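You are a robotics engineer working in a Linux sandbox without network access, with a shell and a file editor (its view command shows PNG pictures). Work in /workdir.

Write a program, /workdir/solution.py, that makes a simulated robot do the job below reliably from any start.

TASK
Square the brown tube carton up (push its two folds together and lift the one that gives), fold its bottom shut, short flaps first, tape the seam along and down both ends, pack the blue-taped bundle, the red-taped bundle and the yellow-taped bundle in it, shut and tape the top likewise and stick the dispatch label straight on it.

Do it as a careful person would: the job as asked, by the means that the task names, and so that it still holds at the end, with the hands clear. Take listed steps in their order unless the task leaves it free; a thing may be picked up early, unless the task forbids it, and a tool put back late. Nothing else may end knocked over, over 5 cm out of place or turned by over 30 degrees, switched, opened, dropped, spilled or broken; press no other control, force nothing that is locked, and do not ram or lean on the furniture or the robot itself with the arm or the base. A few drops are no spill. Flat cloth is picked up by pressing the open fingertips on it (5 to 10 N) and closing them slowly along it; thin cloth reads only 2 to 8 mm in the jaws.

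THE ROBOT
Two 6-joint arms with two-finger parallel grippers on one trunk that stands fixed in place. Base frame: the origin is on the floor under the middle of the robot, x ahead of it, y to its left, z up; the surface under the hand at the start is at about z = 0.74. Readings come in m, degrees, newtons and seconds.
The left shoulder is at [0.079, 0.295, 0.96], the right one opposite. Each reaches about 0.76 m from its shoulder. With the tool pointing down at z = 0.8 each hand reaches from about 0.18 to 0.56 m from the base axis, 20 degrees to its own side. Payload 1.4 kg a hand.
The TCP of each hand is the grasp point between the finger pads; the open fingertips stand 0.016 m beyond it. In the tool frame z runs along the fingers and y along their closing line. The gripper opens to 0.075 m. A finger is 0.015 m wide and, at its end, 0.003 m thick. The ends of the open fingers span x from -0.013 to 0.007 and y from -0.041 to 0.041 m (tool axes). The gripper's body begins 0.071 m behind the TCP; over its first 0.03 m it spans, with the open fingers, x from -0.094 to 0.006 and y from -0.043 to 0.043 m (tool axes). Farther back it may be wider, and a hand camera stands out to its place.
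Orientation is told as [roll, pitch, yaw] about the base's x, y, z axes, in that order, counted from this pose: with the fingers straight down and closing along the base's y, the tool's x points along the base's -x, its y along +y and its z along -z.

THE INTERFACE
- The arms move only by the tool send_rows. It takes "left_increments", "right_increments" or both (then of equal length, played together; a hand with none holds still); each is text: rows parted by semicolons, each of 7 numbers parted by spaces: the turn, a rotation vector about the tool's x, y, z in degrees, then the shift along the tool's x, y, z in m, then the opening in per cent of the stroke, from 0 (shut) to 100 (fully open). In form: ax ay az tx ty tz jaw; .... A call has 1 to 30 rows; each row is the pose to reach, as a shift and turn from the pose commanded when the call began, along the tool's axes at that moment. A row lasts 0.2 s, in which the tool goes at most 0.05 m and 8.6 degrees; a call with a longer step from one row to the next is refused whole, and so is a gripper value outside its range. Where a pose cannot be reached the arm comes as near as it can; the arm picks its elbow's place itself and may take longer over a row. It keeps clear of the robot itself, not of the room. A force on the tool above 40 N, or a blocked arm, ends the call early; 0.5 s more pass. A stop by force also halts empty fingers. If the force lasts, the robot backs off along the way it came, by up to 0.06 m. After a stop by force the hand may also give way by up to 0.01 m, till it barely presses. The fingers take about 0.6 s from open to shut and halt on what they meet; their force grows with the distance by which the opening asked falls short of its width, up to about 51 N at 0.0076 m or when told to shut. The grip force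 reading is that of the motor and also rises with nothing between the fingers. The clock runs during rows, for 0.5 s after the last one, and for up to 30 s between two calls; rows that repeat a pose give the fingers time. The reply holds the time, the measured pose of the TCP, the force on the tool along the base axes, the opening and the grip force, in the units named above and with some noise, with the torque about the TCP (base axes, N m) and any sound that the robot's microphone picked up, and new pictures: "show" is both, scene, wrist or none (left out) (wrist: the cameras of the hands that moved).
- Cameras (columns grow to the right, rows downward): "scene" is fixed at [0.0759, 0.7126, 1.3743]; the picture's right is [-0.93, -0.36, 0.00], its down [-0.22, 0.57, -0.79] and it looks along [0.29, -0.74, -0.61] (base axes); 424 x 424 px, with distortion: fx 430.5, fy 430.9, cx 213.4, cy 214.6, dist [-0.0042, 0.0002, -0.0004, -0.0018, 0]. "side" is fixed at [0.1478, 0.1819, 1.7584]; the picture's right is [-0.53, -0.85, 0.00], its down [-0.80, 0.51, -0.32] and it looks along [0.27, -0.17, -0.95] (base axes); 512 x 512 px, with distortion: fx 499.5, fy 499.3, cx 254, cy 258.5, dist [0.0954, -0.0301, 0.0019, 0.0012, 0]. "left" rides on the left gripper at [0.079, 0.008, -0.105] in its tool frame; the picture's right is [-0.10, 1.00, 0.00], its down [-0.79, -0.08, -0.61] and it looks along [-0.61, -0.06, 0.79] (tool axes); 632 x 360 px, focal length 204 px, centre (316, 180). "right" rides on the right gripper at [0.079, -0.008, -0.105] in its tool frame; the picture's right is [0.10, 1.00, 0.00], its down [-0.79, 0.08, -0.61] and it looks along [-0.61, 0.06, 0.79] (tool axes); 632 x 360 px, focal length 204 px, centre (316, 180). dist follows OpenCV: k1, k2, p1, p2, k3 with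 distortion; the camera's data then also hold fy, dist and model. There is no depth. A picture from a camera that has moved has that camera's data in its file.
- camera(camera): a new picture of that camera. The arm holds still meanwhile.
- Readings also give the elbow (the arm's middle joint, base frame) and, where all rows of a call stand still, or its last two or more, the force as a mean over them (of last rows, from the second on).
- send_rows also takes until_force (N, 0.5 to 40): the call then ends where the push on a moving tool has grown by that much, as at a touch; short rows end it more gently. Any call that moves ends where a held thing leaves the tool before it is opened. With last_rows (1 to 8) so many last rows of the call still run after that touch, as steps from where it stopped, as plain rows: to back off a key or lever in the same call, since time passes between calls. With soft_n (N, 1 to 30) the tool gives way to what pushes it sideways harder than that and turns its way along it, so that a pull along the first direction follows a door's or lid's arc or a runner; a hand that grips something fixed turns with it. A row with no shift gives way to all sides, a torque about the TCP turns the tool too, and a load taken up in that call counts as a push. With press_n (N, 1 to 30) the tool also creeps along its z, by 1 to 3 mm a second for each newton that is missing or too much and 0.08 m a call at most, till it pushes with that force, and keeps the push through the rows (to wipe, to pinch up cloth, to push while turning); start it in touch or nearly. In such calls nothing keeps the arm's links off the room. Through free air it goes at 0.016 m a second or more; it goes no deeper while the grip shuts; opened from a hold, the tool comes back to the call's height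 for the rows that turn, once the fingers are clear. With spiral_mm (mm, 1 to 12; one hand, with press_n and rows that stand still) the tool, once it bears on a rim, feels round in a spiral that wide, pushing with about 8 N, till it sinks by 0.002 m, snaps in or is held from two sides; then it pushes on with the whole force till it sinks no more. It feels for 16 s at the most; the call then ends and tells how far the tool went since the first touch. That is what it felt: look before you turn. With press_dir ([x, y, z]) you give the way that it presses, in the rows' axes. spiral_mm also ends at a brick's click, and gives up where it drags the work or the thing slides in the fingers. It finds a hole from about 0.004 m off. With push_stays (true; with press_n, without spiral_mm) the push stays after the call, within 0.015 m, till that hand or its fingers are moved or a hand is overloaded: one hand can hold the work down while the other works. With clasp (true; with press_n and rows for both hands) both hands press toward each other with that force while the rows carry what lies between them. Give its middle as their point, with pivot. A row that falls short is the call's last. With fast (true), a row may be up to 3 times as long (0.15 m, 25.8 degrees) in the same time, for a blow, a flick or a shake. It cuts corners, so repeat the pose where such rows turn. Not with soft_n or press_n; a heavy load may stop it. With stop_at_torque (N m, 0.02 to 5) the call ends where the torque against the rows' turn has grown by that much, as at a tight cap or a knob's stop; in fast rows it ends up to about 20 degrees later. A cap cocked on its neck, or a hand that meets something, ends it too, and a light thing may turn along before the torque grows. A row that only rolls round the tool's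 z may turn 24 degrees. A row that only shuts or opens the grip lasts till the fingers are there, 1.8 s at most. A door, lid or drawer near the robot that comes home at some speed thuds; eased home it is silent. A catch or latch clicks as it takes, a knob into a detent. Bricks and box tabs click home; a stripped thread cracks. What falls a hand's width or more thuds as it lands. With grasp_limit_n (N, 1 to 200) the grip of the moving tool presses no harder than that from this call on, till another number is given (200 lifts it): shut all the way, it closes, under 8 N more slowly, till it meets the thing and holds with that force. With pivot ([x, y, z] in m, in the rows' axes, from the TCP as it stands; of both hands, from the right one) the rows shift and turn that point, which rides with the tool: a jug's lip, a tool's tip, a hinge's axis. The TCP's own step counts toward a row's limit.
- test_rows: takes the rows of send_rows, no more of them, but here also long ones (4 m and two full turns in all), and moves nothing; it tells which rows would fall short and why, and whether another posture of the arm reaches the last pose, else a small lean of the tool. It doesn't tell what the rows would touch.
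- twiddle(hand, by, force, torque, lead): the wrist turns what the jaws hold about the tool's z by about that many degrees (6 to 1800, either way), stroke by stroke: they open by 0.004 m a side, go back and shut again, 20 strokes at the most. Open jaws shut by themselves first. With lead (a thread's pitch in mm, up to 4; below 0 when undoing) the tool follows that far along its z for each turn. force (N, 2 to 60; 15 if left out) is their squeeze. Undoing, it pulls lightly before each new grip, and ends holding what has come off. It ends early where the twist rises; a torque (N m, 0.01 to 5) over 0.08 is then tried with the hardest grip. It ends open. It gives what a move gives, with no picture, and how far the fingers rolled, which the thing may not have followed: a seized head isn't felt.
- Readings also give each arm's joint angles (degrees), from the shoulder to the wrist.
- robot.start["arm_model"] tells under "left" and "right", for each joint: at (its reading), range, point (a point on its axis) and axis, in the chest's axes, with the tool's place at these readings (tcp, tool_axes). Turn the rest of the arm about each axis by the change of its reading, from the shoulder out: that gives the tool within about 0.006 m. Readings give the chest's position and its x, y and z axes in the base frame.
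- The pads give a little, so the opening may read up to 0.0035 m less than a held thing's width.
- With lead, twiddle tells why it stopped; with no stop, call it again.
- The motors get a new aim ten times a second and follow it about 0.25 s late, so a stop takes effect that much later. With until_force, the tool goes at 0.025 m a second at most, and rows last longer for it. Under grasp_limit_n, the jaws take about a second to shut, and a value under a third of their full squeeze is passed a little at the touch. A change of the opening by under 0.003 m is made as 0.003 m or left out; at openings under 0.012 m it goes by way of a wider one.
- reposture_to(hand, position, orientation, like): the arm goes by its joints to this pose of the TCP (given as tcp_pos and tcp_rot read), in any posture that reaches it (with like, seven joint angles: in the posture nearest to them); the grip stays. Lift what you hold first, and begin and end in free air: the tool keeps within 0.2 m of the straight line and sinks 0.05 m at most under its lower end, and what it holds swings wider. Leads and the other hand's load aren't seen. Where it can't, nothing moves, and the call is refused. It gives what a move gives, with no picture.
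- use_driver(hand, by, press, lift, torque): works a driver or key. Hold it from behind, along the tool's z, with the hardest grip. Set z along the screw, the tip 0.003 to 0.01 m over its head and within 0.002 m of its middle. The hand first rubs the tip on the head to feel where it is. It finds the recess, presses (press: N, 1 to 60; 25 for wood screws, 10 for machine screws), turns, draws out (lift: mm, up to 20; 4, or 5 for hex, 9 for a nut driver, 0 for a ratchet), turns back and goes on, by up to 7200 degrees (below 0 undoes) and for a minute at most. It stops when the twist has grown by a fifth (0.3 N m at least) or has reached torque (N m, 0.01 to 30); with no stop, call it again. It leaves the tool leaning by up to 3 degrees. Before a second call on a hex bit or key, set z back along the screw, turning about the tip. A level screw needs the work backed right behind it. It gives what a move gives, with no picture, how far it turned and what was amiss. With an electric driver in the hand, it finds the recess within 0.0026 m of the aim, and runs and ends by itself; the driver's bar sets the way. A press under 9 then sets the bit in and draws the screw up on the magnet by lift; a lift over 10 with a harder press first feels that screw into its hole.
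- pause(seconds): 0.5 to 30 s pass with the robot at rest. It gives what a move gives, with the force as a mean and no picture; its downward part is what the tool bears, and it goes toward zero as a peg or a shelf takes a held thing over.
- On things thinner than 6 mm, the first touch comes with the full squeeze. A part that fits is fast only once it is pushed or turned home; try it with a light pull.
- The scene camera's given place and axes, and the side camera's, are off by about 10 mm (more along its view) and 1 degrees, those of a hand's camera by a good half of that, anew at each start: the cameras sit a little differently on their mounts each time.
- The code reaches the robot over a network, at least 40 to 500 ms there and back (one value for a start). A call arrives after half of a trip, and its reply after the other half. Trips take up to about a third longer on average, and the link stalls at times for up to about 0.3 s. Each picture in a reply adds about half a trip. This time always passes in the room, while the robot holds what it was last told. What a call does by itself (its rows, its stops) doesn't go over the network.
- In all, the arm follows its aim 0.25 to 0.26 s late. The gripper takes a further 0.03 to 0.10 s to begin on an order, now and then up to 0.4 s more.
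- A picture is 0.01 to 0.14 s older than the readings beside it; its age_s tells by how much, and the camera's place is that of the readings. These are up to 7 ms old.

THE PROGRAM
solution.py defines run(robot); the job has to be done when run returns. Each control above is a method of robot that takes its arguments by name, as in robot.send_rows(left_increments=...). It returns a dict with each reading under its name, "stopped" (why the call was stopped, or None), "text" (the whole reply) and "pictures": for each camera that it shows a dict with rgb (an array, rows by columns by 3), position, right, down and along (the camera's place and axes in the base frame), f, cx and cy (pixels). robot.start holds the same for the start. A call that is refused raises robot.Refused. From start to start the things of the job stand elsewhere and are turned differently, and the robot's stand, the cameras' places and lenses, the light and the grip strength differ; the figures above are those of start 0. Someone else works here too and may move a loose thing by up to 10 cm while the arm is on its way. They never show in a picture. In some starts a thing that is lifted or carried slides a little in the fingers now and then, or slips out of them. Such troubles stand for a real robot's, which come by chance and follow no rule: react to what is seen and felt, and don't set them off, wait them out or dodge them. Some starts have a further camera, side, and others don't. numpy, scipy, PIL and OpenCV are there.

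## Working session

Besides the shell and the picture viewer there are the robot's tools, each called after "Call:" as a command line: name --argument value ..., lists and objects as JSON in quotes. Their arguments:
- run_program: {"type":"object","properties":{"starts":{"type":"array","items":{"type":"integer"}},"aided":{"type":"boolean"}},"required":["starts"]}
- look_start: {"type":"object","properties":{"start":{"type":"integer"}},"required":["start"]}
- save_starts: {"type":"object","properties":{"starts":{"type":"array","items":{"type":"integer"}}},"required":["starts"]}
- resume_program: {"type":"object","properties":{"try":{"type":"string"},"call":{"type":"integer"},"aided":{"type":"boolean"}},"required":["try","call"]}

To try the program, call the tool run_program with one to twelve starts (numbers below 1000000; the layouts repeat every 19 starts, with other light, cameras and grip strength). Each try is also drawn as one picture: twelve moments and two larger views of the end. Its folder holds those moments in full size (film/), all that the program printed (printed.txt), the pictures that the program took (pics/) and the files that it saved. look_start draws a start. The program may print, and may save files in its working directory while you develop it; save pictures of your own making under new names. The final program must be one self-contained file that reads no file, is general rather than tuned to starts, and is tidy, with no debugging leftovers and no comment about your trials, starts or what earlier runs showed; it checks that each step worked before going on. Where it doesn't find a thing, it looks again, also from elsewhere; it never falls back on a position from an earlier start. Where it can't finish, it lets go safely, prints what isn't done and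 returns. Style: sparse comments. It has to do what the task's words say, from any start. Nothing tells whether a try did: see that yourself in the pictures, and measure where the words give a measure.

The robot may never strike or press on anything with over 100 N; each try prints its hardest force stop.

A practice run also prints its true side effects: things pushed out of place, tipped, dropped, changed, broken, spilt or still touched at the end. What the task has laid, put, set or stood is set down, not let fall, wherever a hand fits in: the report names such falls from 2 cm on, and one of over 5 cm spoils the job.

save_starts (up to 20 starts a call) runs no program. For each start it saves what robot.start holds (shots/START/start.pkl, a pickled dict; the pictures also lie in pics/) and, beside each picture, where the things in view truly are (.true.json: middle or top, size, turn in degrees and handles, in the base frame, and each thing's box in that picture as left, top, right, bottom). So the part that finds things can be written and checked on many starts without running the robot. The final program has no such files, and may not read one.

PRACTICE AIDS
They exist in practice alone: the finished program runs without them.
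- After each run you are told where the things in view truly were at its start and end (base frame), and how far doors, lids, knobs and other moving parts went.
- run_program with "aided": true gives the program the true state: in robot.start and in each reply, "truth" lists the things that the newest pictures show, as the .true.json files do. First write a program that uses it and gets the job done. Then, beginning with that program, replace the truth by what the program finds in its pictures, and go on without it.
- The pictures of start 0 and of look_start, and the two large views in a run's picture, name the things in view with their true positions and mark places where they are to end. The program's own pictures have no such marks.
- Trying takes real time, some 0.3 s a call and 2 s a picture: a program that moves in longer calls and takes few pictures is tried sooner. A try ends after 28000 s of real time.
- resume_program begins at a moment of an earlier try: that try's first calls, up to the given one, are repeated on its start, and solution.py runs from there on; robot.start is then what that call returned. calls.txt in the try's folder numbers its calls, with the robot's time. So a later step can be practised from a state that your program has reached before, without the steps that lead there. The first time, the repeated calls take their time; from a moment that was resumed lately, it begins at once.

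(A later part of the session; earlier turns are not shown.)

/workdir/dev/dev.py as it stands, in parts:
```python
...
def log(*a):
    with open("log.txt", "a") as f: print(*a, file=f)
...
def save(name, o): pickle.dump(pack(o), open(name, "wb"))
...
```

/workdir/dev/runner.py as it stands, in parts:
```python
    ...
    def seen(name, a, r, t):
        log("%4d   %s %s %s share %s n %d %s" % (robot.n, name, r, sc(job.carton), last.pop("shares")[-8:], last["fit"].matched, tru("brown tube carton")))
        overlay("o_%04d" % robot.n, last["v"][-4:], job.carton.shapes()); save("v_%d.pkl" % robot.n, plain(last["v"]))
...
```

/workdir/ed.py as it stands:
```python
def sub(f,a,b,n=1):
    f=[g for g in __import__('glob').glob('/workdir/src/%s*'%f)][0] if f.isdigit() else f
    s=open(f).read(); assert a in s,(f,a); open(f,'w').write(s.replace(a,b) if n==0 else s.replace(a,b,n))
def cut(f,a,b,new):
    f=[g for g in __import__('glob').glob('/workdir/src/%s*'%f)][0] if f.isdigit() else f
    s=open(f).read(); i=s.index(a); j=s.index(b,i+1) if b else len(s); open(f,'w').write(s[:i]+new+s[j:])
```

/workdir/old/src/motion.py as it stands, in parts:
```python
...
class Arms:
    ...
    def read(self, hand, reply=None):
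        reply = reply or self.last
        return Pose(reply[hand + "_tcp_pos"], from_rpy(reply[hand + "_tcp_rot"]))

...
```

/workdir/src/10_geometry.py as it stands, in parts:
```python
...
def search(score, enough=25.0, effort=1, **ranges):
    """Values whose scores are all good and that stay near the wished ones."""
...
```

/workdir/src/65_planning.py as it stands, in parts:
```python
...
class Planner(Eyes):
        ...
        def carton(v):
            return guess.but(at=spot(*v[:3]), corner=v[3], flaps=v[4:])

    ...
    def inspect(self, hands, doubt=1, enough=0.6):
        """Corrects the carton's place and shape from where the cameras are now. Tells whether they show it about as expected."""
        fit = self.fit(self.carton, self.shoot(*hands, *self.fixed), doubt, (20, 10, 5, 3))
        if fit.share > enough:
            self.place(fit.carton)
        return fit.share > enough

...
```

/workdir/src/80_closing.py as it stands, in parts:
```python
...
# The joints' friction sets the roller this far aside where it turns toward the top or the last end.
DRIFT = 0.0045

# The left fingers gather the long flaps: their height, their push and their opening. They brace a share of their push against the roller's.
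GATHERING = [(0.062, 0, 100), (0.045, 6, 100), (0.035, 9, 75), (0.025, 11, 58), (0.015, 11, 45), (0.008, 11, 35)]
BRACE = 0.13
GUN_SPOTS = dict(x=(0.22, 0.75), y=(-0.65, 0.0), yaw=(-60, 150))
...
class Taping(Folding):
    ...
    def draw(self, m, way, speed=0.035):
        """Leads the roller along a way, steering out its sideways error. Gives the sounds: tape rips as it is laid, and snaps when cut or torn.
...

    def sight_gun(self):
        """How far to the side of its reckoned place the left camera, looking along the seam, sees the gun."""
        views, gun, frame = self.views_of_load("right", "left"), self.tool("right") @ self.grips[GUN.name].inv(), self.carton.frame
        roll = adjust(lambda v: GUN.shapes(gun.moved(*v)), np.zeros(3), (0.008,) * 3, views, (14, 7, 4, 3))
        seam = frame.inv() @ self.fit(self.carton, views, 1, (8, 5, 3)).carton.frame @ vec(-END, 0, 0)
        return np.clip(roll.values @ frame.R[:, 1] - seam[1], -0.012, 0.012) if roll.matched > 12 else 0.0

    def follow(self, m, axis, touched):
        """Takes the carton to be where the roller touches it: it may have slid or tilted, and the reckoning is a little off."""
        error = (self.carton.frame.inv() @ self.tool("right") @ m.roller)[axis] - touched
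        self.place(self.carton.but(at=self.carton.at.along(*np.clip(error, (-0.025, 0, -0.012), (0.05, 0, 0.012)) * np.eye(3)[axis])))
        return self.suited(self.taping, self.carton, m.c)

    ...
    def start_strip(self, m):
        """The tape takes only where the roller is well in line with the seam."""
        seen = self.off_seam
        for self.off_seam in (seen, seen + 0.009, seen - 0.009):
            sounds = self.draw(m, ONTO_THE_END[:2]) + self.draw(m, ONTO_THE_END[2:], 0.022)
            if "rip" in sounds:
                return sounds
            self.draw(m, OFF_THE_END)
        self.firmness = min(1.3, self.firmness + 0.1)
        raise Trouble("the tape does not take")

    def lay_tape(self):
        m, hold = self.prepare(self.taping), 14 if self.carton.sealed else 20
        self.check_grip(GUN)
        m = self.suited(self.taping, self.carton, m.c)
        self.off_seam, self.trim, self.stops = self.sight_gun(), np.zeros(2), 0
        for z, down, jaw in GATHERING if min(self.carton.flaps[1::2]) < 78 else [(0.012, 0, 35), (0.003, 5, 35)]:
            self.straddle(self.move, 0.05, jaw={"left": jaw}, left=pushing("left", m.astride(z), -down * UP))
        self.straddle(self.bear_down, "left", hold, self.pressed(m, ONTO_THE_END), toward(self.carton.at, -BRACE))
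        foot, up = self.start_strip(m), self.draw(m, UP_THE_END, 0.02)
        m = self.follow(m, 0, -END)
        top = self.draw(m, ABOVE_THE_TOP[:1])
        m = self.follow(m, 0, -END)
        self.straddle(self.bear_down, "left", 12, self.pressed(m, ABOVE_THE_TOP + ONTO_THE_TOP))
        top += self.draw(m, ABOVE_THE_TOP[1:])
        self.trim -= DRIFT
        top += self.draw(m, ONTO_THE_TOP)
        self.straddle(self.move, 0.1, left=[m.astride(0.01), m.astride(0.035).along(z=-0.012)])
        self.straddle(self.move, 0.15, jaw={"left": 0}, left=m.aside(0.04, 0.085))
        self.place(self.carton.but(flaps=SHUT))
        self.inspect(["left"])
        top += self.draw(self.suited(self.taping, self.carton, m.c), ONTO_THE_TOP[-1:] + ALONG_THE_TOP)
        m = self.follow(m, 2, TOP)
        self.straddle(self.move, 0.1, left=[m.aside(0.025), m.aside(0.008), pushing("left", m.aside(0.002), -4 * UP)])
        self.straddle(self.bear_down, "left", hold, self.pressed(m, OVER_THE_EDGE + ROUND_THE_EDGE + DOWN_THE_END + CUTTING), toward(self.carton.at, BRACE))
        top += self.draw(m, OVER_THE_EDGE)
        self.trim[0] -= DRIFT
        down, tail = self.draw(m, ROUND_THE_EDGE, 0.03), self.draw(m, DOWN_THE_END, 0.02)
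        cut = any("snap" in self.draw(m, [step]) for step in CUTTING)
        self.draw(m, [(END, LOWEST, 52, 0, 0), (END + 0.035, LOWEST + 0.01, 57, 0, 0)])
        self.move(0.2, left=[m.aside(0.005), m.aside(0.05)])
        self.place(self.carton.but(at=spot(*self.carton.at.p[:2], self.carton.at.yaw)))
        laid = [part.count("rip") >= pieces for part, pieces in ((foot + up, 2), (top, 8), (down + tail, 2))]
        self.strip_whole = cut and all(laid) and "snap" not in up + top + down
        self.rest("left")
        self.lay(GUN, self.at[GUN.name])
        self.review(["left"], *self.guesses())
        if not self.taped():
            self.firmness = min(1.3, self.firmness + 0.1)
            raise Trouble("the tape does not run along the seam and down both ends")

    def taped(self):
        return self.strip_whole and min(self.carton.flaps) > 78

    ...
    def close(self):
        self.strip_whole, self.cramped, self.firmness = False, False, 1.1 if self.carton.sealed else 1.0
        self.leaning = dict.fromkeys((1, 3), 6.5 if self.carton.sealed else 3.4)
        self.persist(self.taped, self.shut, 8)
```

```bash
cd /workdir && sed -n '1,200p' dev/runner.py | grep -n "true \[\|sight_gun\|est " | cut -c1-260; grep -n "LAY_TAPE" runs/145_start78/log.txt; ./rg 145_start78 311 372 210 | head -70
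```

```text
55:        log("%4d   grip %s %s share %.2f n %d est %s %s tilt %s" % (robot.n, th.name, np.round(r.values * (1000, 1000, 1000, 1, 1, 1), 1), r.share, r.matched, np.round(at @ vec(0, 0, 0.029 if th is GUN else 0.0175), 3), tru(n), TRUTH.get(n, {}).get("tilt"))
67:    for name in ("taped", "sight_gun", "shows_inside", "label_shows", "label_in_hand"): wrap_(name, None, result)
83:                    g, b = TRUTH["blue tape gun"], dict(TRUTH["brown tube carton"]); b["top"] = min([b["centre"] + rz(b["yaw"]) @ (0, s, 0) for s in (0.0818, -0.0818)], key=lambda p: norm(p - self.carton.at.p)); est = self.tool("right") @ self.grips[GUN.nam
87:                    log("%4d     true %s h%.0f n%s | est %s h%.0f | f%s" % (robot.n, np.round(1000 * (G @ ROLLER)).astype(int), hh(G), np.round(np.degrees(G.R[::2, 2])).astype(int), np.round(1000 * (E @ NOSE)).astype(int), hh(E),
264: 311 LAY_TAPE   t=563
356: 400 LAY_TAPE   t=731
665: 694 LAY_TAPE   t=1282
 311 grip tape gun [0.2 -0.1 -6.7 -0.5 -1.7 0.4] share 0.93 n 226 est [0.398 -0.591 0.801] true(0.379 -0.599 0.796 28.0) tilt 0
 311 LAY_TAPE t=563
 311 plan taping 32 [lean=0.553 astride_at=0.0617 astride_swing=-2.56 astride_lean=49.5 aside_at=0.00487 aside_off=0.02 aside_swing=21.1 aside_lean=48.2] 1.1s
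 314 L[274 402 984.6] f[-0.1 -0. 0.9] r0 w74.5 gun(628 -138 1076 -31)
 319 inspect True C(0.467 -0.055 155.4) c90 f[88 51 89 49] share [0.61] n 309 true(0.423 -0.138 0.871 -26.0)
 320 grip tape gun [1.5 0. 2. 0.4 1.6 0.] share 0.61 n 152 est [0.637 -0.13 1.073] true(0.628 -0.138 1.076 -31.0) tilt 89
 321 sight_gun 0.0047995924551656344 
 322 L[411 -30 983.3] f[0.8 -0.4 -0.8] r2 w74.5 
 323 L[403 -24 950.4] f[-0.1 0.3 -4.3] r5 w74.5 bb58 fb60 rb88
 324 L[403 -22 937.4] f[0.2 0.1 -7.2] r8 w56.4 bb73 fb76 lb89
 325 L[400 -21 925.5] f[0.1 -0. -9.] r9 w43.5 bb86 fb87 rb90
 326 L[403 -23 922.0] f[0.8 -0.4 -10.4] r10 w33.7 bb90 fb90
 327 L[407 -26 921.6] f[0.3 -0.2 -10.8] r10 w26.5 
 328 L[408 -26 919.2] f[1.2 -0.5 -15.9] r16 w26.5 
 329 true [-151 -12 -47] h74 n[-1 -1] | est [-152 -7 -51] h74 | f[0.3 -0.2 -0.5] l[62 -12 -3] [-1. -0.1 -15.6] r[-5.3 -2.7 -2.8] 
 330 true [-137 -9 -50] h75 n[-1 0] | est [-136 -4 -54] h75 | f[1.2 -0.6 -0.8] l[62 -12 -3] [-1. -0.1 -15.6] r[-4.5 -1. -3.9] 
 331 true [-138 -8 -50] h74 n[-1 0] | est [-131 -4 -55] h76 | f[4.9 -1.6 -2.] l[61 -12 -3] [-0.8 -0.1 -15.5] r[-3.2 1.6 -2.7] 
 <332 heard: rip, rip
 332 true [-134 -8 -34] h76 n[-2 0] | est [-126 -4 -38] h77 | f[5. 0.4 -0.4] l[56 -12 -3] [-0.7 -0.1 -15.5] r[-6.1 0.2 -5.4] car(419 -136 871 -26)
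 <333 heard: rip
 333 true [-135 -8 -15] h76 n[-2 0] | est [-126 -4 -20] h77 | f[5. 0.1 -0.3] l[54 -12 -3] [-0.2 -0.1 -15.1] r[-5.4 1.6 -6.2] 
 334 true [-137 -8 -5] h74 n[-1 0] | est [-139 -4 -9] h74 | f[1.4 -0.9 -0.5] l[54 -13 -3] [-0.2 -0.2 -15.] r[-1.8 -0.4 -3.8] 
 335 L[413 -29 919.9] f[0.4 -0.5 -13.4] r12 w26.5 
 336 true [-134 -10 15] h75 n[-1 0] | est [-138 -3 11] h75 | f[0.5 -0.5 -0.2] l[53 -12 -2] [-0.6 0.3 -13.4] r[3.5 3.1 -6.9] 
 337 true [-126 -9 24] h74 n[-2 0] | est [-127 -5 20] h75 | f[0.5 -0.2 0.2] l[53 -12 -2] [-0.6 0.3 -13.4] r[-0.6 -0.2 -4.6] 
 338 true [-111 -13 28] h74 n[-2 -1] | est [-114 -8 23] h74 | f[-0.2 -0.4 -1.1] l[53 -12 -2] [-0.6 0.3 -13.4] r[-3.6 -1.4 -3.2] 
 339 true [-101 -11 14] h74 n[-2 1] | est [-104 -7 10] h74 | f[-0.1 -0.2 -0.9] l[53 -12 -2] [-0.6 0.3 -13.4] r[-6.9 -4. -1.9] 
 <340 heard: rip
 340 true [-102 -13 13] h73 n[-1 1] | est [-101 -9 7] h74 | f[0.1 -0.4 -8.1] l[53 -11 -2] [-0.6 0.3 -13.3] r[-2.2 -0.6 4.4] 
 <341 heard: rip
 341 true [-61 -10 14] h72 n[-1 1] | est [-61 -5 7] h73 | f[0.5 0.5 -7.] l[52 -12 -2] [-0.5 0.3 -13.3] r[-2.5 -1. 3.5] 
 <342 heard: rip
 342 true [-23 -8 13] h70 n[-1 1] | est [-21 -4 7] h71 | f[0.2 -0.2 -7.4] l[52 -12 -2] [-0.5 0.3 -13.3] r[-2.1 -1.1 1.7] 
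 343 L[396 -22 964.9] f[-1.2 0.8 1.4] r2 w26.5 
 344 L[493 28 960.3] f[0.1 -0.3 -0.] r9 w0.0 
 347 inspect True C(0.463 -0.051 155.0) c90 f[90 91 90 92] share [0.55, 0.71] n 322 true(0.419 -0.136 0.871 -26.0)
 348 true [-22 -9 13] h70 n[-1 1] | est [-20 -3 6] h71 | f[0. -0.9 -8.3] l[6 -98 39] [-0.1 0.1 0.1] r[-0.5 3.4 2.4] 
 <349 heard: rip, rip
 349 true [24 -11 14] h61 n[-1 1] | est [25 -4 6] h62 | f[-0.4 -1. -8.3] l[5 -98 39] [-0.1 0.2 0.] r[-1.5 -1.2 2.1] 
 <350 heard: rip, rip
 350 true [63 -11 14] h49 n[0 1] | est [62 -4 6] h49 | f[-1. -1.3 -8.5] l[5 -98 39] [-0.1 0.2 0.] r[-2.2 -1.4 2.1] 
 <351 heard: rip
 351 true [96 -12 14] h38 n[0 1] | est [94 -5 7] h39 | f[-1.3 -1.4 -8.5] l[5 -98 39] [-0.1 0.2 -0.] r[-1.6 0.2 2.4] 
 352 L[469 -33 921.3] f[0.2 -1.3 -5.7] r5 w0.0 
 353 L[462 -32 917.5] f[-1.3 0.2 -16.3] r15 w0.0 
 <354 heard: rip
 354 true [110 -13 20] h35 n[1 0] | est [106 -5 14] h35 | f[-1.8 -2.4 -9.] l[7 -30 2] [1.5 0. -15.8] r[0.7 2.8 3.8] 
 355 true [113 -14 20] h35 n[-1 0] | est [109 -6 15] h35 | f[-0.6 -0.5 -1.5] l[7 -29 2] [1.5 0. -15.7] r[-0.6 -0.3 -3.9] 
 356 true [140 -15 20] h32 n[-1 0] | est [135 -8 16] h33 | f[0.3 1.2 0.8] l[7 -29 2] [1.4 0.1 -15.9] r[0. 0. -0.7] 
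 357 true [148 -16 12] h29 n[-1 -1] | est [146 -8 6] h31 | f[0.4 1.4 0.8] l[8 -29 2] [1.4 0.1 -15.9] r[-1.6 -0.6 -2.8] 
 358 true [149 -13 -4] h29 n[-1 -1] | est [145 -6 -9] h31 | f[0.5 1.5 0.8] l[8 -29 2] [1.4 0.1 -15.9] r[-1.1 2. -1.9] 
 359 true [135 -12 -3] h28 n[0 0] | est [131 -5 -9] h30 | f[-2.3 -1.4 -1.5] l[8 -29 2] [1.4 0.1 -15.9] r[-0.3 0.6 -1.6] 
 <360 heard: rip
 360 true [135 -12 -6] h28 n[1 0] | est [127 -4 -9] h29 | f[-6.3 -1.2 -1.3] l[8 -29 2] [1.3 0.2 -16.] r[5.3 1.6 -3.8] 
 361 true [136 -15 -15] h29 n[1 -1] | est [127 -8 -18] h29 | f[-5.5 -0.4 -0.7] l[8 -29 2] [1.4 0.1 -15.8] r[3.7 2.2 -1.4] 
 362 true [136 -16 -46] h29 n[1 -1] | est [128 -8 -49] h29 | f[-5.5 -0.2 -0.8] l[8 -29 2] [1.4 0.1 -15.8] r[5.7 1. -1.6] 
 363 true [135 -16 -45] h42 n[0 -1] | est [128 -8 -48] h43 | f[-5. -0.8 -1.5] l[8 -29 2] [1.4 0. -15.8] r[3.7 -0.3 -8.2] 
 <364 heard: snap
 364 true [136 -16 -44] h50 n[0 -2] | est [129 -9 -48] h51 | f[-5.3 -1.4 -2.4] l[8 -29 2] [1.5 -0. -15.7] r[5.5 0.1 -5.1] 
 365 true [139 -16 -51] h52 n[-1 -1] | est [135 -9 -54] h52 | f[0.1 0.6 -0.] l[8 -29 2] [1.3 0.1 -15.9] r[0.3 -1.7 -4.4] 
 366 true [174 -14 -39] h56 n[-1 -1] | est [171 -8 -43] h57 | f[0.8 2.2 1.2] l[8 -29 2] [1.3 0.1 -15.9] r[-0.6 -0.2 -4.6] 
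 367 L[467 -30 965.0] f[-0.2 1.3 1.1] r8 w0.0 
 372 R[349 -639 750.8] f[0.1 0.4 -1.2] r4 w21.8 gun(376 -601 774 28)
```

```bash
cd /workdir && cat > tr.py <<'EOF'
import sys,re,glob,numpy as np
rows=[]
for d in sorted(glob.glob('runs/1[34]*_start*')):
    if int(d[5:8])<int(sys.argv[1]): continue
    try: lines=open(d+'/log.txt').read().split('\n')
    except: continue
    cur=None; seen=set()
    for l in lines:
        if 'LAY_TAPE' in l: cur=dict(run=d[5:],call=l.split()[0],pts=[],ins=[]); rows.append(cur)
        if not cur: continue
        m=re.search(r'sight_gun (\S+)',l)
        if m: cur['sg']=1000*float(m[1])
        m=re.search(r'inspect (\w+) C\((.*?)\).*share \[(.*?)\].*true\((.*?)\)',l)
        if m: cur['ins'].append((len(cur['pts']),m[1]=='True',[float(x) for x in m[2].split()],[float(x) for x in m[4].split()],m[3]))
        m=re.search(r'true \[(.*?)\] h(\S+) .*est \[(.*?)\] h(\S+) \| f\[(.*?)\]',l)
        if m: cur['pts'].append((list(map(int,m[1].split())),list(map(int,m[3].split())),[float(x) for x in m[5].split()]))
        if 'taped' in l and cur['pts']: cur['ok']='True' in l; cur=None
R=[];seen=set()
for r in rows:
    if 'sg' not in r or len(r['pts'])<26 or 'ok' not in r: continue
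    up=abs(r['ins'][0][3][2]-0.792)<0.01
    if (r['run'],up) in seen: continue
    seen.add((r['run'],up))
    P=np.array([p[0]+p[1] for p in r['pts']]); F=np.array([p[2] for p in r['pts']])
    mid=[i for i in r['ins'] if 10<i[0]<len(P)-5]
    if not mid: continue
    k=mid[0][0]
    A=np.flatnonzero((P[:k,0]<-120)&(P[:k,2]<-10)&(F[:k,0]>3))[-2:]
    T1=[k-2,k-1]; T2=[k+1,k+2,k+3]; B=[i for i in range(k+4,len(P)) if P[i,0]>125 and P[i,2]<-8 and F[i,0]<-3.5][:3]
    if not len(A) or not B: continue
    b=lambda I:(P[I,1]-P[I,4]).mean(); t=lambda I:P[I,1].mean()
    R.append([r['sg'],up,b(A),b(T1),b([k]),b(T2),b(B),t(A),t(T1),t(T2),t(B),r['ok'],mid[0][1]])
R=np.array(R,float); np.save('tr.npy',R); print(len(R),'ok',R[:,11].mean())
for name,sel in (('bottom',R[:,1]==0),('top',R[:,1]==1)):
    X=R[sel]; print(name,len(X),'sg mean %.1f sd %.1f'%(X[:,0].mean(),X[:,0].std()),'ok',X[:,11].mean())
    for j,n in zip(range(2,11),'bA bT1 bMid bT2 bB tA tT1 tT2 tB'.split()):
        c=np.polyfit(X[:,0],X[:,j],1); print('  %s mean %.1f sd %.1f | slope %.2f icpt %.1f res %.1f'%(n,X[:,j].mean(),X[:,j].std(),*c,(X[:,j]-np.polyval(c,X[:,0])).std()))
    d=X[:,4]-X[:,3]; c=np.polyfit(d,X[:,5]-X[:,0],1); print('  shift by inspect mean %.1f sd %.1f; T2 err vs shift slope %.2f'%(d.mean(),d.std(),c[0]))
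    for g in (0,0.5,1):
        e=X[:,5]-(1-g)*d; c=np.polyfit(X[:,0],e,1); e2=X[:,6]-(1-g)*d; c2=np.polyfit(X[:,0],e2,1)
        print('  inspect gain',g,'T2 slope %.2f icpt %.1f res %.1f'%(*c,(e-np.polyval(c,X[:,0])).std()),'B slope %.2f icpt %.1f res %.1f'%(*c2,(e2-np.polyval(c2,X[:,0])).std()))
print(np.round(R[R[:,11]==0]).astype(int)[:,[0,1,7,8,9,10]])
EOF
./py tr.py 133 | head -70
```

```text
83 ok 0.8192771084337349
bottom 49 sg mean -4.1 sd 4.4 ok 0.8571428571428571
  bA mean -3.8 sd 4.4 | slope 0.59 icpt -1.4 res 3.5
  bT1 mean -5.3 sd 3.6 | slope 0.42 icpt -3.6 res 3.0
  bMid mean -3.8 sd 2.6 | slope 0.18 icpt -3.0 res 2.5
  bT2 mean -2.6 sd 3.3 | slope -0.03 icpt -2.7 res 3.2
  bB mean -2.2 sd 4.4 | slope -0.16 icpt -2.9 res 4.3
  tA mean 1.7 sd 3.3 | slope -0.37 icpt 0.2 res 2.9
  tT1 mean -0.4 sd 3.6 | slope -0.54 icpt -2.6 res 2.8
  tT2 mean 2.2 sd 5.7 | slope -1.02 icpt -2.1 res 3.6
  tB mean 2.3 sd 7.4 | slope -1.24 icpt -2.9 res 5.1
  shift by inspect mean 1.6 sd 2.4; T2 err vs shift slope 0.90
  inspect gain 0 T2 slope 0.21 icpt -3.3 res 3.8 B slope 0.07 icpt -3.5 res 4.8
  inspect gain 0.5 T2 slope 0.09 icpt -3.0 res 3.3 B slope -0.05 icpt -3.2 res 4.4
  inspect gain 1 T2 slope -0.03 icpt -2.7 res 3.2 B slope -0.16 icpt -2.9 res 4.3
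top 34 sg mean -1.5 sd 4.4 ok 0.7647058823529411
  bA mean -2.0 sd 3.1 | slope 0.06 icpt -1.9 res 3.1
  bT1 mean -4.0 sd 3.2 | slope 0.05 icpt -3.9 res 3.2
  bMid mean -4.8 sd 3.7 | slope 0.15 icpt -4.6 res 3.7
  bT2 mean -3.2 sd 5.1 | slope 0.14 icpt -3.0 res 5.1
  bB mean -2.6 sd 6.8 | slope 0.08 icpt -2.5 res 6.8
  tA mean -0.4 sd 5.2 | slope -0.85 icpt -1.6 res 3.6
  tT1 mean -0.1 sd 5.3 | slope -0.98 icpt -1.5 res 3.1
  tT2 mean -2.8 sd 6.5 | slope -0.89 icpt -4.1 res 5.2
  tB mean -0.7 sd 8.5 | slope -0.90 icpt -2.0 res 7.6
  shift by inspect mean -0.8 sd 2.8; T2 err vs shift slope 0.63
  inspect gain 0 T2 slope 0.04 icpt -2.3 res 4.5 B slope -0.01 icpt -1.8 res 6.2
  inspect gain 0.5 T2 slope 0.09 icpt -2.6 res 4.6 B slope 0.04 icpt -2.2 res 6.4
  inspect gain 1 T2 slope 0.14 icpt -3.0 res 5.1 B slope 0.08 icpt -2.5 res 6.8
[[ -3   0   0  -2  -5  -2]
 [ -6   0   3   2   4   7]
 [ -5   0   2   0   2   3]
 [ -4   1   7   8  -1   2]
 [ -4   1   4   2   5  11]
 [  5   0  -8 -10  -5  -7]
 [  0   1  -3  -5 -13  -9]
 [ -4   0   1  -1   3  -2]
 [  8   1  -3  -4 -13 -13]
 [ -7   0   2   1   2   0]
 [  5   0  -8  -9 -11 -16]
 [  3   1  -3  -5 -11  -9]
 [  0   1  -8  -8 -15 -18]
 [  6   1  -1  -3  -9 -12]
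 [ -1   1  -2  -4  -6  -5]]
```

```bash
cd /workdir && cat > e1.py <<'EOF'
from ed import *
cut('80','''    def sight_gun(self):''','''    def follow(self''','')
sub('80','''DRIFT = 0.0045
''','''DRIFT = 0.0045

# The tape runs this far beside the reckoned line. After a strip that did not take, lines fanning out to either side are tried.
OFF_SEAM, FANNING = -0.005, (0, -0.0035, 0.0035)
''')
sub('80','''        self.off_seam, self.trim, self.stops = self.sight_gun(), np.zeros(2), 0
''','''        fan = FANNING[self.strips % len(FANNING)]
        self.off_seam, self.trim, self.stops = OFF_SEAM + fan, np.zeros(2), 0
''')
sub('80','''        self.inspect(["left"])
        top += self.draw(self.suited''','''        if not self.carton.sealed:
            self.inspect(["left"])
        self.off_seam += fan
        top += self.draw(self.suited''')
sub('80','''        if not self.taped():
            self.firmness = min(1.3, self.firmness + 0.1)
''','''        if not self.taped():
            self.firmness, self.strips = min(1.3, self.firmness + 0.1), self.strips + 1
''')
sub('80','''        self.strip_whole, self.cramped, self.firmness = False, False, 1.1 if self.carton.sealed else 1.0
''','''        self.strips, self.strip_whole, self.cramped, self.firmness = 0, False, False, 1.1 if self.carton.sealed else 1.0
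''')
sub('80','''        seen = self.off_seam
        for self.off_seam in (seen, seen + 0.009, seen - 0.009):''','''        usual = self.off_seam
        for self.off_seam in (usual, usual + 0.009, usual - 0.009):''')
EOF
python3 e1.py; grep -n "views_of_load\|sight_gun" src/*.py dev/*.py | cut -c1-140; grep -n "def wrap_" -A8 dev/runner.py | cut -c1-160; cat src/90_packing.py src/95_run.py
```

```text
src/65_planning.py:252:    def views_of_load(self, hand, *cameras):
src/65_planning.py:260:        views, tool, meant = self.views_of_load(thing.hand, thing.hand), self.tool(thing.hand), self.grips[thing.name
src/90_packing.py:156:        fit = adjust(sheet, (0, 0, 0, 0, 0, 1), (0.004, 0.004, 5, 8, 6, 1), self.views_of_load(hand, other, *self.fixe
src/90_packing.py:171:        if self.label_shows(self.views_of_load(hand, hand, *self.fixed), self.at[LABEL.name].moved(z=LABEL_HEIGHT)):
dev/runner.py:67:    for name in ("taped", "sight_gun", "shows_inside", "label_shows", "label_in_hand"): wrap_(name, None, result)
28:    def wrap_(name, before=None, after=None):
29-        f = getattr(cls, name)
30-        def g(self, *a, **k):
31-            if before: before(name, a, k)
32-            t = time.process_time()
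33-            try: r = f(self, *a, **k)
34-            except Trouble as e:
35-                if not getattr(e, "seen", 0): log("%4d  TROUBLE in %s: %s" % (robot.n, name, str(e)[:60])); e.seen = 1
36-                raise


# ---------------------------------------------------------------- turning the carton over

class Turning(Taping):
    @plan(swing=(-20, 10, 50), left_lean=(50, 65, 78), camera=EITHER, right_lean=(40, 55, 68))
    def toppling(self, carton, c):
        foot = carton.wall(3).along(CARD / 2, 0, -carton.height)

        def left(angle, height, out=0.0):
            return with_point(TIP, foot.turned(ry(angle)) @ vec(out, 0, height), foot.R @ aim(180 + c.swing, c.left_lean, 90 * sign(c.camera)))

        def right(angle, out=0.0):
            return with_point(TIP, foot.turned(ry(angle)) @ vec(-0.167 - out, 0, 0.155), foot.R @ ry(0.3 * angle) @ aim(0, c.right_lean))

        lying = Lying(carton.at.turned(rz(180)).along(y=0.2), 90, OPEN, True)
        lefts = left(column(0, 20, 45, 80, 82), column(0.045, 0.045, 0.15, 0.155, 0.24), column(0.03, 0, 0, 0, 0))
        ease = least(self.ease(self.stance("left", lefts), self.stance("right", right(column(0, 20, 45, 45, 45), column(0.03, 0, 0, 0, 0)), 90)),
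                     self.room(Box(foot, (-0.17, -0.125, 0), (0.185, 0.125, 0.17))), self.room(Box(foot, (-0.1, -0.125, 0.1), (0.12, 0.125, 0.25))),
                     self.support(Box(foot, (0, -0.11, 0), (0.185, 0.11, 0))) + 5)
        return SimpleNamespace(ease=ease, left=left, right=right, lying=lying, ready={"left": (left(0, 0.045, 0.03), 0), "right": (right(0, 0.03), 90)})

    def topple(self):
        """The right hand tips the carton over; the left first stops its foot, then catches it and lets it down."""
        m, upright = self.prepare(self.toppling), self.carton
        first = vec(0, 5, 10, 15, 20)
        self.move(0.05, left=m.left(0, 0.045, 0.003), right=m.right(0, 0.004))
        self.move(0.05, left=m.left(first, 0.045), right=m.right(first))
        self.move(0.12, left=[m.left(20, 0.045, 0.02), m.left(45, 0.15)])
        self.move(0.05, right=m.right(vec(25, 30, 35, 40, 45)))
        self.move(0.06, left=[m.left(vec(55, 65), 0.15), m.left(vec(72, 80), 0.155), m.left(82, 0.24)])
        self.place(m.lying)
        self.review(HANDS, upright)

    def lay_down(self):
        def uses(carton):
            return [(self.toppling, carton), (self.grasping, Lying(carton.at.turned(rz(180)).along(y=0.2), 90, OPEN, True), "right")]

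        if self.well_placed(uses, 10, self.sliding, self.slide, x=(0.3, 0.43, 0.6), y=(-0.32, -0.13, 0.1), yaw=(140, 178, 215)):
            self.topple()

    def turn_over(self):
        self.persist(lambda: isinstance(self.carton, Lying), self.lay_down)


# ---------------------------------------------------------------- packing

# The hand's way in: its place along the carton, its height over the table, and its shares of the lean and of the way to a slot.
WAY_IN = np.array([(-0.015, 0.265, 1, 0), (-0.015, 0.225, 1, 0), (0.004, 0.215, 0.75, 0), (0.002, 0.185, 0, 0), (0, 0.13, 0, 0),
                   (0, 0.09, 0, 0.46), (0, 0.055, 0, 1), (0, 0.036, 0, 1)])
TABLE_SPOTS = dict(x=(0.28, 0.39, 0.58), y=(-0.3, 0.0, 0.25), yaw=(65, 95, 140))


class Packing(Turning):
    @plan(lean=(10, 20, 24), near_tilt=(3, 10, 17, 1), far_tilt=(-26, -18, -12, 1), middle_tilt=(-14, -2, 6, 1))
    def packing(self, carton, c):
        slots = (0.041, c.near_tilt), (-0.047, c.far_tilt), (-0.003, c.middle_tilt)

        def put(slot, along, height, leant, aside):
            across, tilt = slots[slot]
            return carton.at @ Pose(vec(along, aside * across, height), rx(aside * tilt) @ aim(180, leant * c.lean))

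        above = self.stance("left", put(0, *WAY_IN[[0, 2, 3]].T[..., None]))
        inside = [self.stance("left", put(slot, *WAY_IN[6:].T[..., None])) for slot in range(3)]
        ease = least(*map(self.ease, [above, *inside]), *[15 + arm.gap(carton.leaf(k), FINGERS) for arm in inside for k in range(4)])
        return SimpleNamespace(ease=ease, put=put, ready={"left": (put(0, *WAY_IN[0]), 0)})

    def put_in(self, bundle, slot):
        at = self.at[bundle.name]
        if self.best(self.taking, at, bundle, self.carton, lean=(0, 0, 0)).ease < 5:
            stays = self.stands_well(lambda carton: [(self.taking, at, bundle, carton)], 3, **TABLE_SPOTS)
            self.park(bundle)
            if not stays:
                return
        self.lift(bundle, self.taking, bundle, self.carton, lean=(0, 0, 0))
        m, meant = self.prepare(self.packing), self.grips[bundle.name]
        self.check_grip(bundle)
        way = (m.put(slot, *WAY_IN.T) @ meant.inv() @ self.grips[bundle.name]).listed()
        self.move(0.06, left=way[:-1])
        self.set_down(bundle, way[-1], 62)
        self.at[bundle.name] = spot(*way[-1].p[:2], self.carton.at.yaw)
        self.move(0.1, left=[way[-1].along(z=-0.04), m.put(slot, 0, vec(0.14, 0.2, 0.245), vec(0, 0.25, 0.75), 0)])

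    def lies_inside(self, bundle):
        return self.carton.bulk().distance(self.at[bundle.name].p[None] + 0.03 * UP) < -0.01

    def shows_inside(self, bundle):
        points = self.carton.at @ vec(*np.meshgrid(np.arange(-0.1, 0.1, 0.005), np.arange(-0.075, 0.076, 0.005)), 0.035)
        return (evidence(self.shoot("left"), bundle.in_shade, points) > 0.3).sum() > 6

    def confirm_packed(self, bundle):
        if not self.shows_inside(bundle):
            self.peer("left", self.carton.at.p, slope=(70, 85, 89), distance=(0.26, 0.32, 0.45), avoid=self.wary(0.03))
            if not self.shows_inside(bundle):
                self.look_for(bundle)
        if not self.lies_inside(bundle):
            raise Trouble("the %s is not in the carton" % bundle.name)
        self.boxes.pop(bundle.name, None)
        self.packed.append(bundle.name)

    def advance_packing(self, bundle, slot):
        if self.lies_inside(bundle):
            self.confirm_packed(bundle)
        elif self.stands_well(lambda carton: [(self.packing, carton)], 3, **FOLDING_SPOTS):
            self.put_in(bundle, slot)

    def pack(self):
        self.packed = []
        for slot, bundle in enumerate(BUNDLES):
            self.persist(lambda: bundle.name in self.packed, lambda: self.advance_packing(bundle, slot))


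# ---------------------------------------------------------------- labelling

LABEL_BALLS = np.array([(x, y, LABEL_HEIGHT - 0.008 - 0.35 * (x + 0.045), 0.016) for x in (-0.02, 0.01, 0.04) for y in (-0.024, 0, 0.024)])
NIPPED = vec(0.012 - LABEL_HALF[0], 0, 0)


class Labelling(Packing):
    @plan(swing=(-35, 0, 35, 8), lean=(58, 70, 80), camera=EITHER, end=EITHER, along=(-0.04, 0, 0.04, 8), pad_yaw=(-180, 0, 180, 0), pad_lean=(5, 35, 65))
    def labelling(self, carton, hand, c):
        place = carton.frame @ Pose(vec(c.along, 0.038, CARD / 2), rz(90 + 90 * sign(c.end)))

        def grip(lean, ahead=0.0, up=0.0):
            return with_point(TIP, NIPPED + vec(ahead, 0, up), aim(c.swing, lean, 90 * sign(c.camera)))

        def taken(back=0.0, up=0.0):
            return self.at[LABEL.name] @ grip(c.lean, -back, LABEL_HEIGHT + up)

        def laid(ahead, up, slid=Pose()):
            return place @ slid.inv() @ grip(c.lean - 5, ahead - 0.005, up)

        def pad(up):
            return place @ with_point(TIP, vec(0.025, 0, up), aim(c.pad_yaw, c.pad_lean))

        taking = self.stance(hand, taken(column(0.035, 0, 0.04), column(0.01, 0, 0.07)), 35)
        laying = self.stance(hand, laid(column(0.02, 0, -0.04), column(0.09, 0.006, 0.025)))
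        ease = least(self.ease(taking, avoid=[carton.bulk()], without=[LABEL.name]), 10 + laying.gap(carton.bulk(), FINGERS),
                     self.ease(laying, self.stance(OTHER[hand], pad(column(0.11, 0, 0)), 30)))
        return SimpleNamespace(ease=ease, grip=grip, taken=taken, laid=laid, pad=pad, place=place, ready={hand: (taken(0.035, 0.01), 35)})

    def label_shows(self, views, at):
        """The fit of a label that lies flat at about this pose, or None."""
        fit = adjust(lambda v: LABEL.shapes(at @ spot(*v, z=-LABEL_HEIGHT)), (0, 0, 0), (0.01, 0.01, 5), views, (20, 10, 5, 3))
        return fit if fit.share > 0.5 and fit.matched > 20 else None

    def label_in_hand(self, hand, flat):
        """How the drooping label is shifted and turned in the fingers."""
        def sheet(v):
            at = flat @ spot(*v[:3], z=0) @ Pose(NIPPED, ry(v[3]) @ rx(v[4]))
            edges = [at @ vec(x, vec(-1, 1) * LABEL_HALF[1], -v[5] * x * x) for x in np.linspace(-0.012, 0.102, 4)]
            return [("white", [np.vstack(pair) for pair in zip(edges, edges[1:])])]

        other = OTHER[hand]
        self.peer(other, flat.p, slope=(45, 70, 89), distance=(0.17, 0.22, 0.4), avoid=self.wary(0.03))
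        fit = adjust(sheet, (0, 0, 0, 0, 0, 1), (0.004, 0.004, 5, 8, 6, 1), self.views_of_load(hand, other, *self.fixed), (20, 10, 5, 3))
        return spot(*fit.values[:3], z=0) if fit.share > 0.6 and fit.matched > 20 else Pose()

    def take_label(self, hand, m):
        self.stand_by(m)
        if not self.check(LABEL, hand):
            return False
        at = self.at[LABEL.name]
        seen = adjust(lambda v: LABEL.shapes(at @ spot(*v)), np.zeros(4), (0.02, 0.02, 4, 0.02), self.shoot(hand), (14, 8, 4, 3))
        if seen.share > 0.5 and norm(seen.values[:2]) < 0.02:
            self.at[LABEL.name] = at @ spot(*seen.values)
        self.exact(**{hand: m.taken(-self.deeper)})
        self.grip(hand, 0)
        self.move(0.06, **{hand: m.taken(vec(0.01, 0.04, 0.05), vec(0.015, 0.07, 0.12))})
        self.hold(hand, m.grip(m.c.lean, up=LABEL_HEIGHT), LABEL_BALLS)
        if self.label_shows(self.views_of_load(hand, hand, *self.fixed), self.at[LABEL.name].moved(z=LABEL_HEIGHT)):
            self.hold(hand)
            self.deeper = (self.deeper + 0.005) % 0.02
            return False
        self.label = "in hand"
        return True

    def lay_label(self, hand, m):
        """One hand lays the label down, far end first, and lets go of it once the other presses on it."""
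        other = OTHER[hand]
        self.go(hand, m.laid(0.02, 0.09), 0.15)
        self.grip(other, 30)
        slid = self.label_in_hand(hand, self.tool(hand) @ m.grip(90).inv())
        self.go(other, m.pad(0.11))
        self.inspect(HANDS)
        m = self.suited(self.labelling, self.carton, hand, m.c)
        self.label = "laid"
        self.hold(hand)
        self.move(0.04, **{hand: m.laid(vec(0.02, 0.017, 0.012, 0.006, 0), vec(0.09, 0.06, 0.04, 0.02, 0.006), slid)})
        self.move(0.06, **{other: [m.pad(0.03), m.pad(0.004), pushing(other, m.pad(0), -5 * UP)]})
        self.grip(hand, 20)
        self.move(0.04, **{hand: m.laid(vec(-0.025, -0.04), vec(0.012, 0.025), slid)})
        self.move(0.06, **{other: [m.pad(0.003), m.pad(0.09)]})
        self.rest(other, hand)

    def advance_label(self):
        carton = self.carton
        if self.label == "laid":
            return self.wipe(carton.frame @ self.label_place)
        if self.label == "on feeder":
            self.labeller = max(HANDS, key=lambda hand: self.best(self.labelling, carton, hand).ease)
        hand, m = self.labeller, self.best(self.labelling, carton, self.labeller, **self.label_grip)
        if self.label == "on feeder" and m.ease < 5:
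            for hand in HANDS:
                goal, ease = self.best_spot(lambda at: [(self.labelling, carton.but(at=at), hand), (self.sliding, carton, at)],
                                            x=(0.3, carton.at.p[0], 0.6), y=(-0.3, carton.at.p[1], 0.25), yaw=(100, carton.at.yaw % 360, 200))
                if ease > m.ease + 5:
                    return self.slide(goal)
        if self.label == "in hand" or self.take_label(self.labeller, m):
            self.label_grip = {name: getattr(m.c, name) for name in ("swing", "lean", "camera")}
            self.label_place = carton.frame.inv() @ m.place
            self.lay_label(self.labeller, m)

    def stick(self):
        self.label, self.label_grip, self.deeper = "on feeder", {}, 0.0
        self.persist(lambda: self.label == "rubbed down", self.advance_label, 8)
        place = self.carton.frame @ self.label_place
        self.rest("left")
        self.peer("right", place.p, slope=(50, 75, 89), avoid=self.wary(0.03))
        fit = self.label_shows(self.shoot("right", *self.fixed), place)
        if not fit or abs(fit.values[2]) > 8:
            raise Trouble("the label does not lie straight on the carton")

    @plan(turn=(-25, 0, 25), end=EITHER, lean=(-10, 15, 45), hold_at=(-0.1, 0, 0.1, 1), hold_yaw=(-180, 0, 180, 0), hold_lean=(10, 45, 65))
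    def wiping(self, carton, hand, place, c):
        def pad(along, up):
            return place @ with_point(TIP, vec(along * sign(c.end), 0, up), aim(90 - 90 * sign(c.end) + c.turn, c.lean))

        def steady(up):
            return carton.frame @ with_point(TIP, vec(c.hold_at, -0.068, up), aim(c.hold_yaw, c.hold_lean))

        arms = self.stance(hand, pad(column(0.05, 0.05, -0.05), column(0.05, 0, 0)), 75), self.stance(OTHER[hand], steady(column(0.05, 0, 0)))
        return SimpleNamespace(ease=self.ease(*arms), pad=pad, steady=steady, ready={hand: (pad(0.045, 0.05), 25), OTHER[hand]: (steady(0.05), 0)})

    def wipe(self, place):
        """One hand steadies the carton while the other rubs the label down."""
        hand = max(HANDS, key=lambda hand: self.best(self.wiping, self.carton, hand, place).ease)
        other, m = OTHER[hand], self.best(self.wiping, self.carton, hand, place)
        self.stand_by(m)
        self.move(0.08, **{other: [m.steady(0.006), pushing(other, m.steady(0.002), -5 * UP)]})
        self.bear_down(other, 10)
        for jaw in (25, 70):
            self.move(0.08, jaw={hand: jaw}, **{hand: [m.pad(0.048, 0.015), m.pad(0.048, 0.003)]})
            self.move(0.05, **{hand: [pushing(hand, m.pad(vec(0.048, -0.052), 0), -4 * UP), m.pad(-0.052, 0.015)]})
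        self.move(0.08, **{hand: m.pad(0.045, 0.05), other: [m.steady(0.006), m.steady(0.05)]})
        self.label = "rubbed down"

    def gun_at_home(self):
        far, turned = self.at[GUN.name].gap(self.homes[GUN.name]) if GUN.name in self.homes else (0, 0)
        return far < 0.025 and turned < 12

    def finish(self):
        self.persist(self.gun_at_home, lambda: self.bring_gun(self.homes[GUN.name]))
        self.rest()

    def give_up(self):
        for step in (self.free_hands, self.finish):
            try:
                step()
            except (Trouble, self.robot.Refused):
                pass


# ---------------------------------------------------------------- the job

def run(robot):
    job = Labelling(robot)
    steps = [("find the things", job.survey), ("clear the work place", job.clear_table), ("square the carton up", job.square_up),
             ("stand it bottom up", job.stand_up), ("shut and tape the bottom", job.close), ("turn the carton over", job.turn_over),
             ("stand it top up", lambda: job.stand_up(job.packing)), ("pack the bundles", job.pack), ("shut and tape the top", job.close),
             ("stick the label on", job.stick), ("put the tape gun back", job.finish)]
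    for k, (_, step) in enumerate(steps):
        try:
            step()
        except (Trouble, robot.Refused) as trouble:
            print("Not done: %s. Reason: %s." % ("; ".join(name for name, _ in steps[k:]), trouble))
            return job.give_up()
```

```bash
cd /workdir && sed -i 's/"taped", "sight_gun", /"taped", /' dev/runner.py && cp -r src old/src_146 && python3 go.py 'ALL' && python3 -c "import ast;ast.parse(open('solution.py').read())" && python3 -m pyflakes solution.py 2>/dev/null | head
```

```text
(no output)
```

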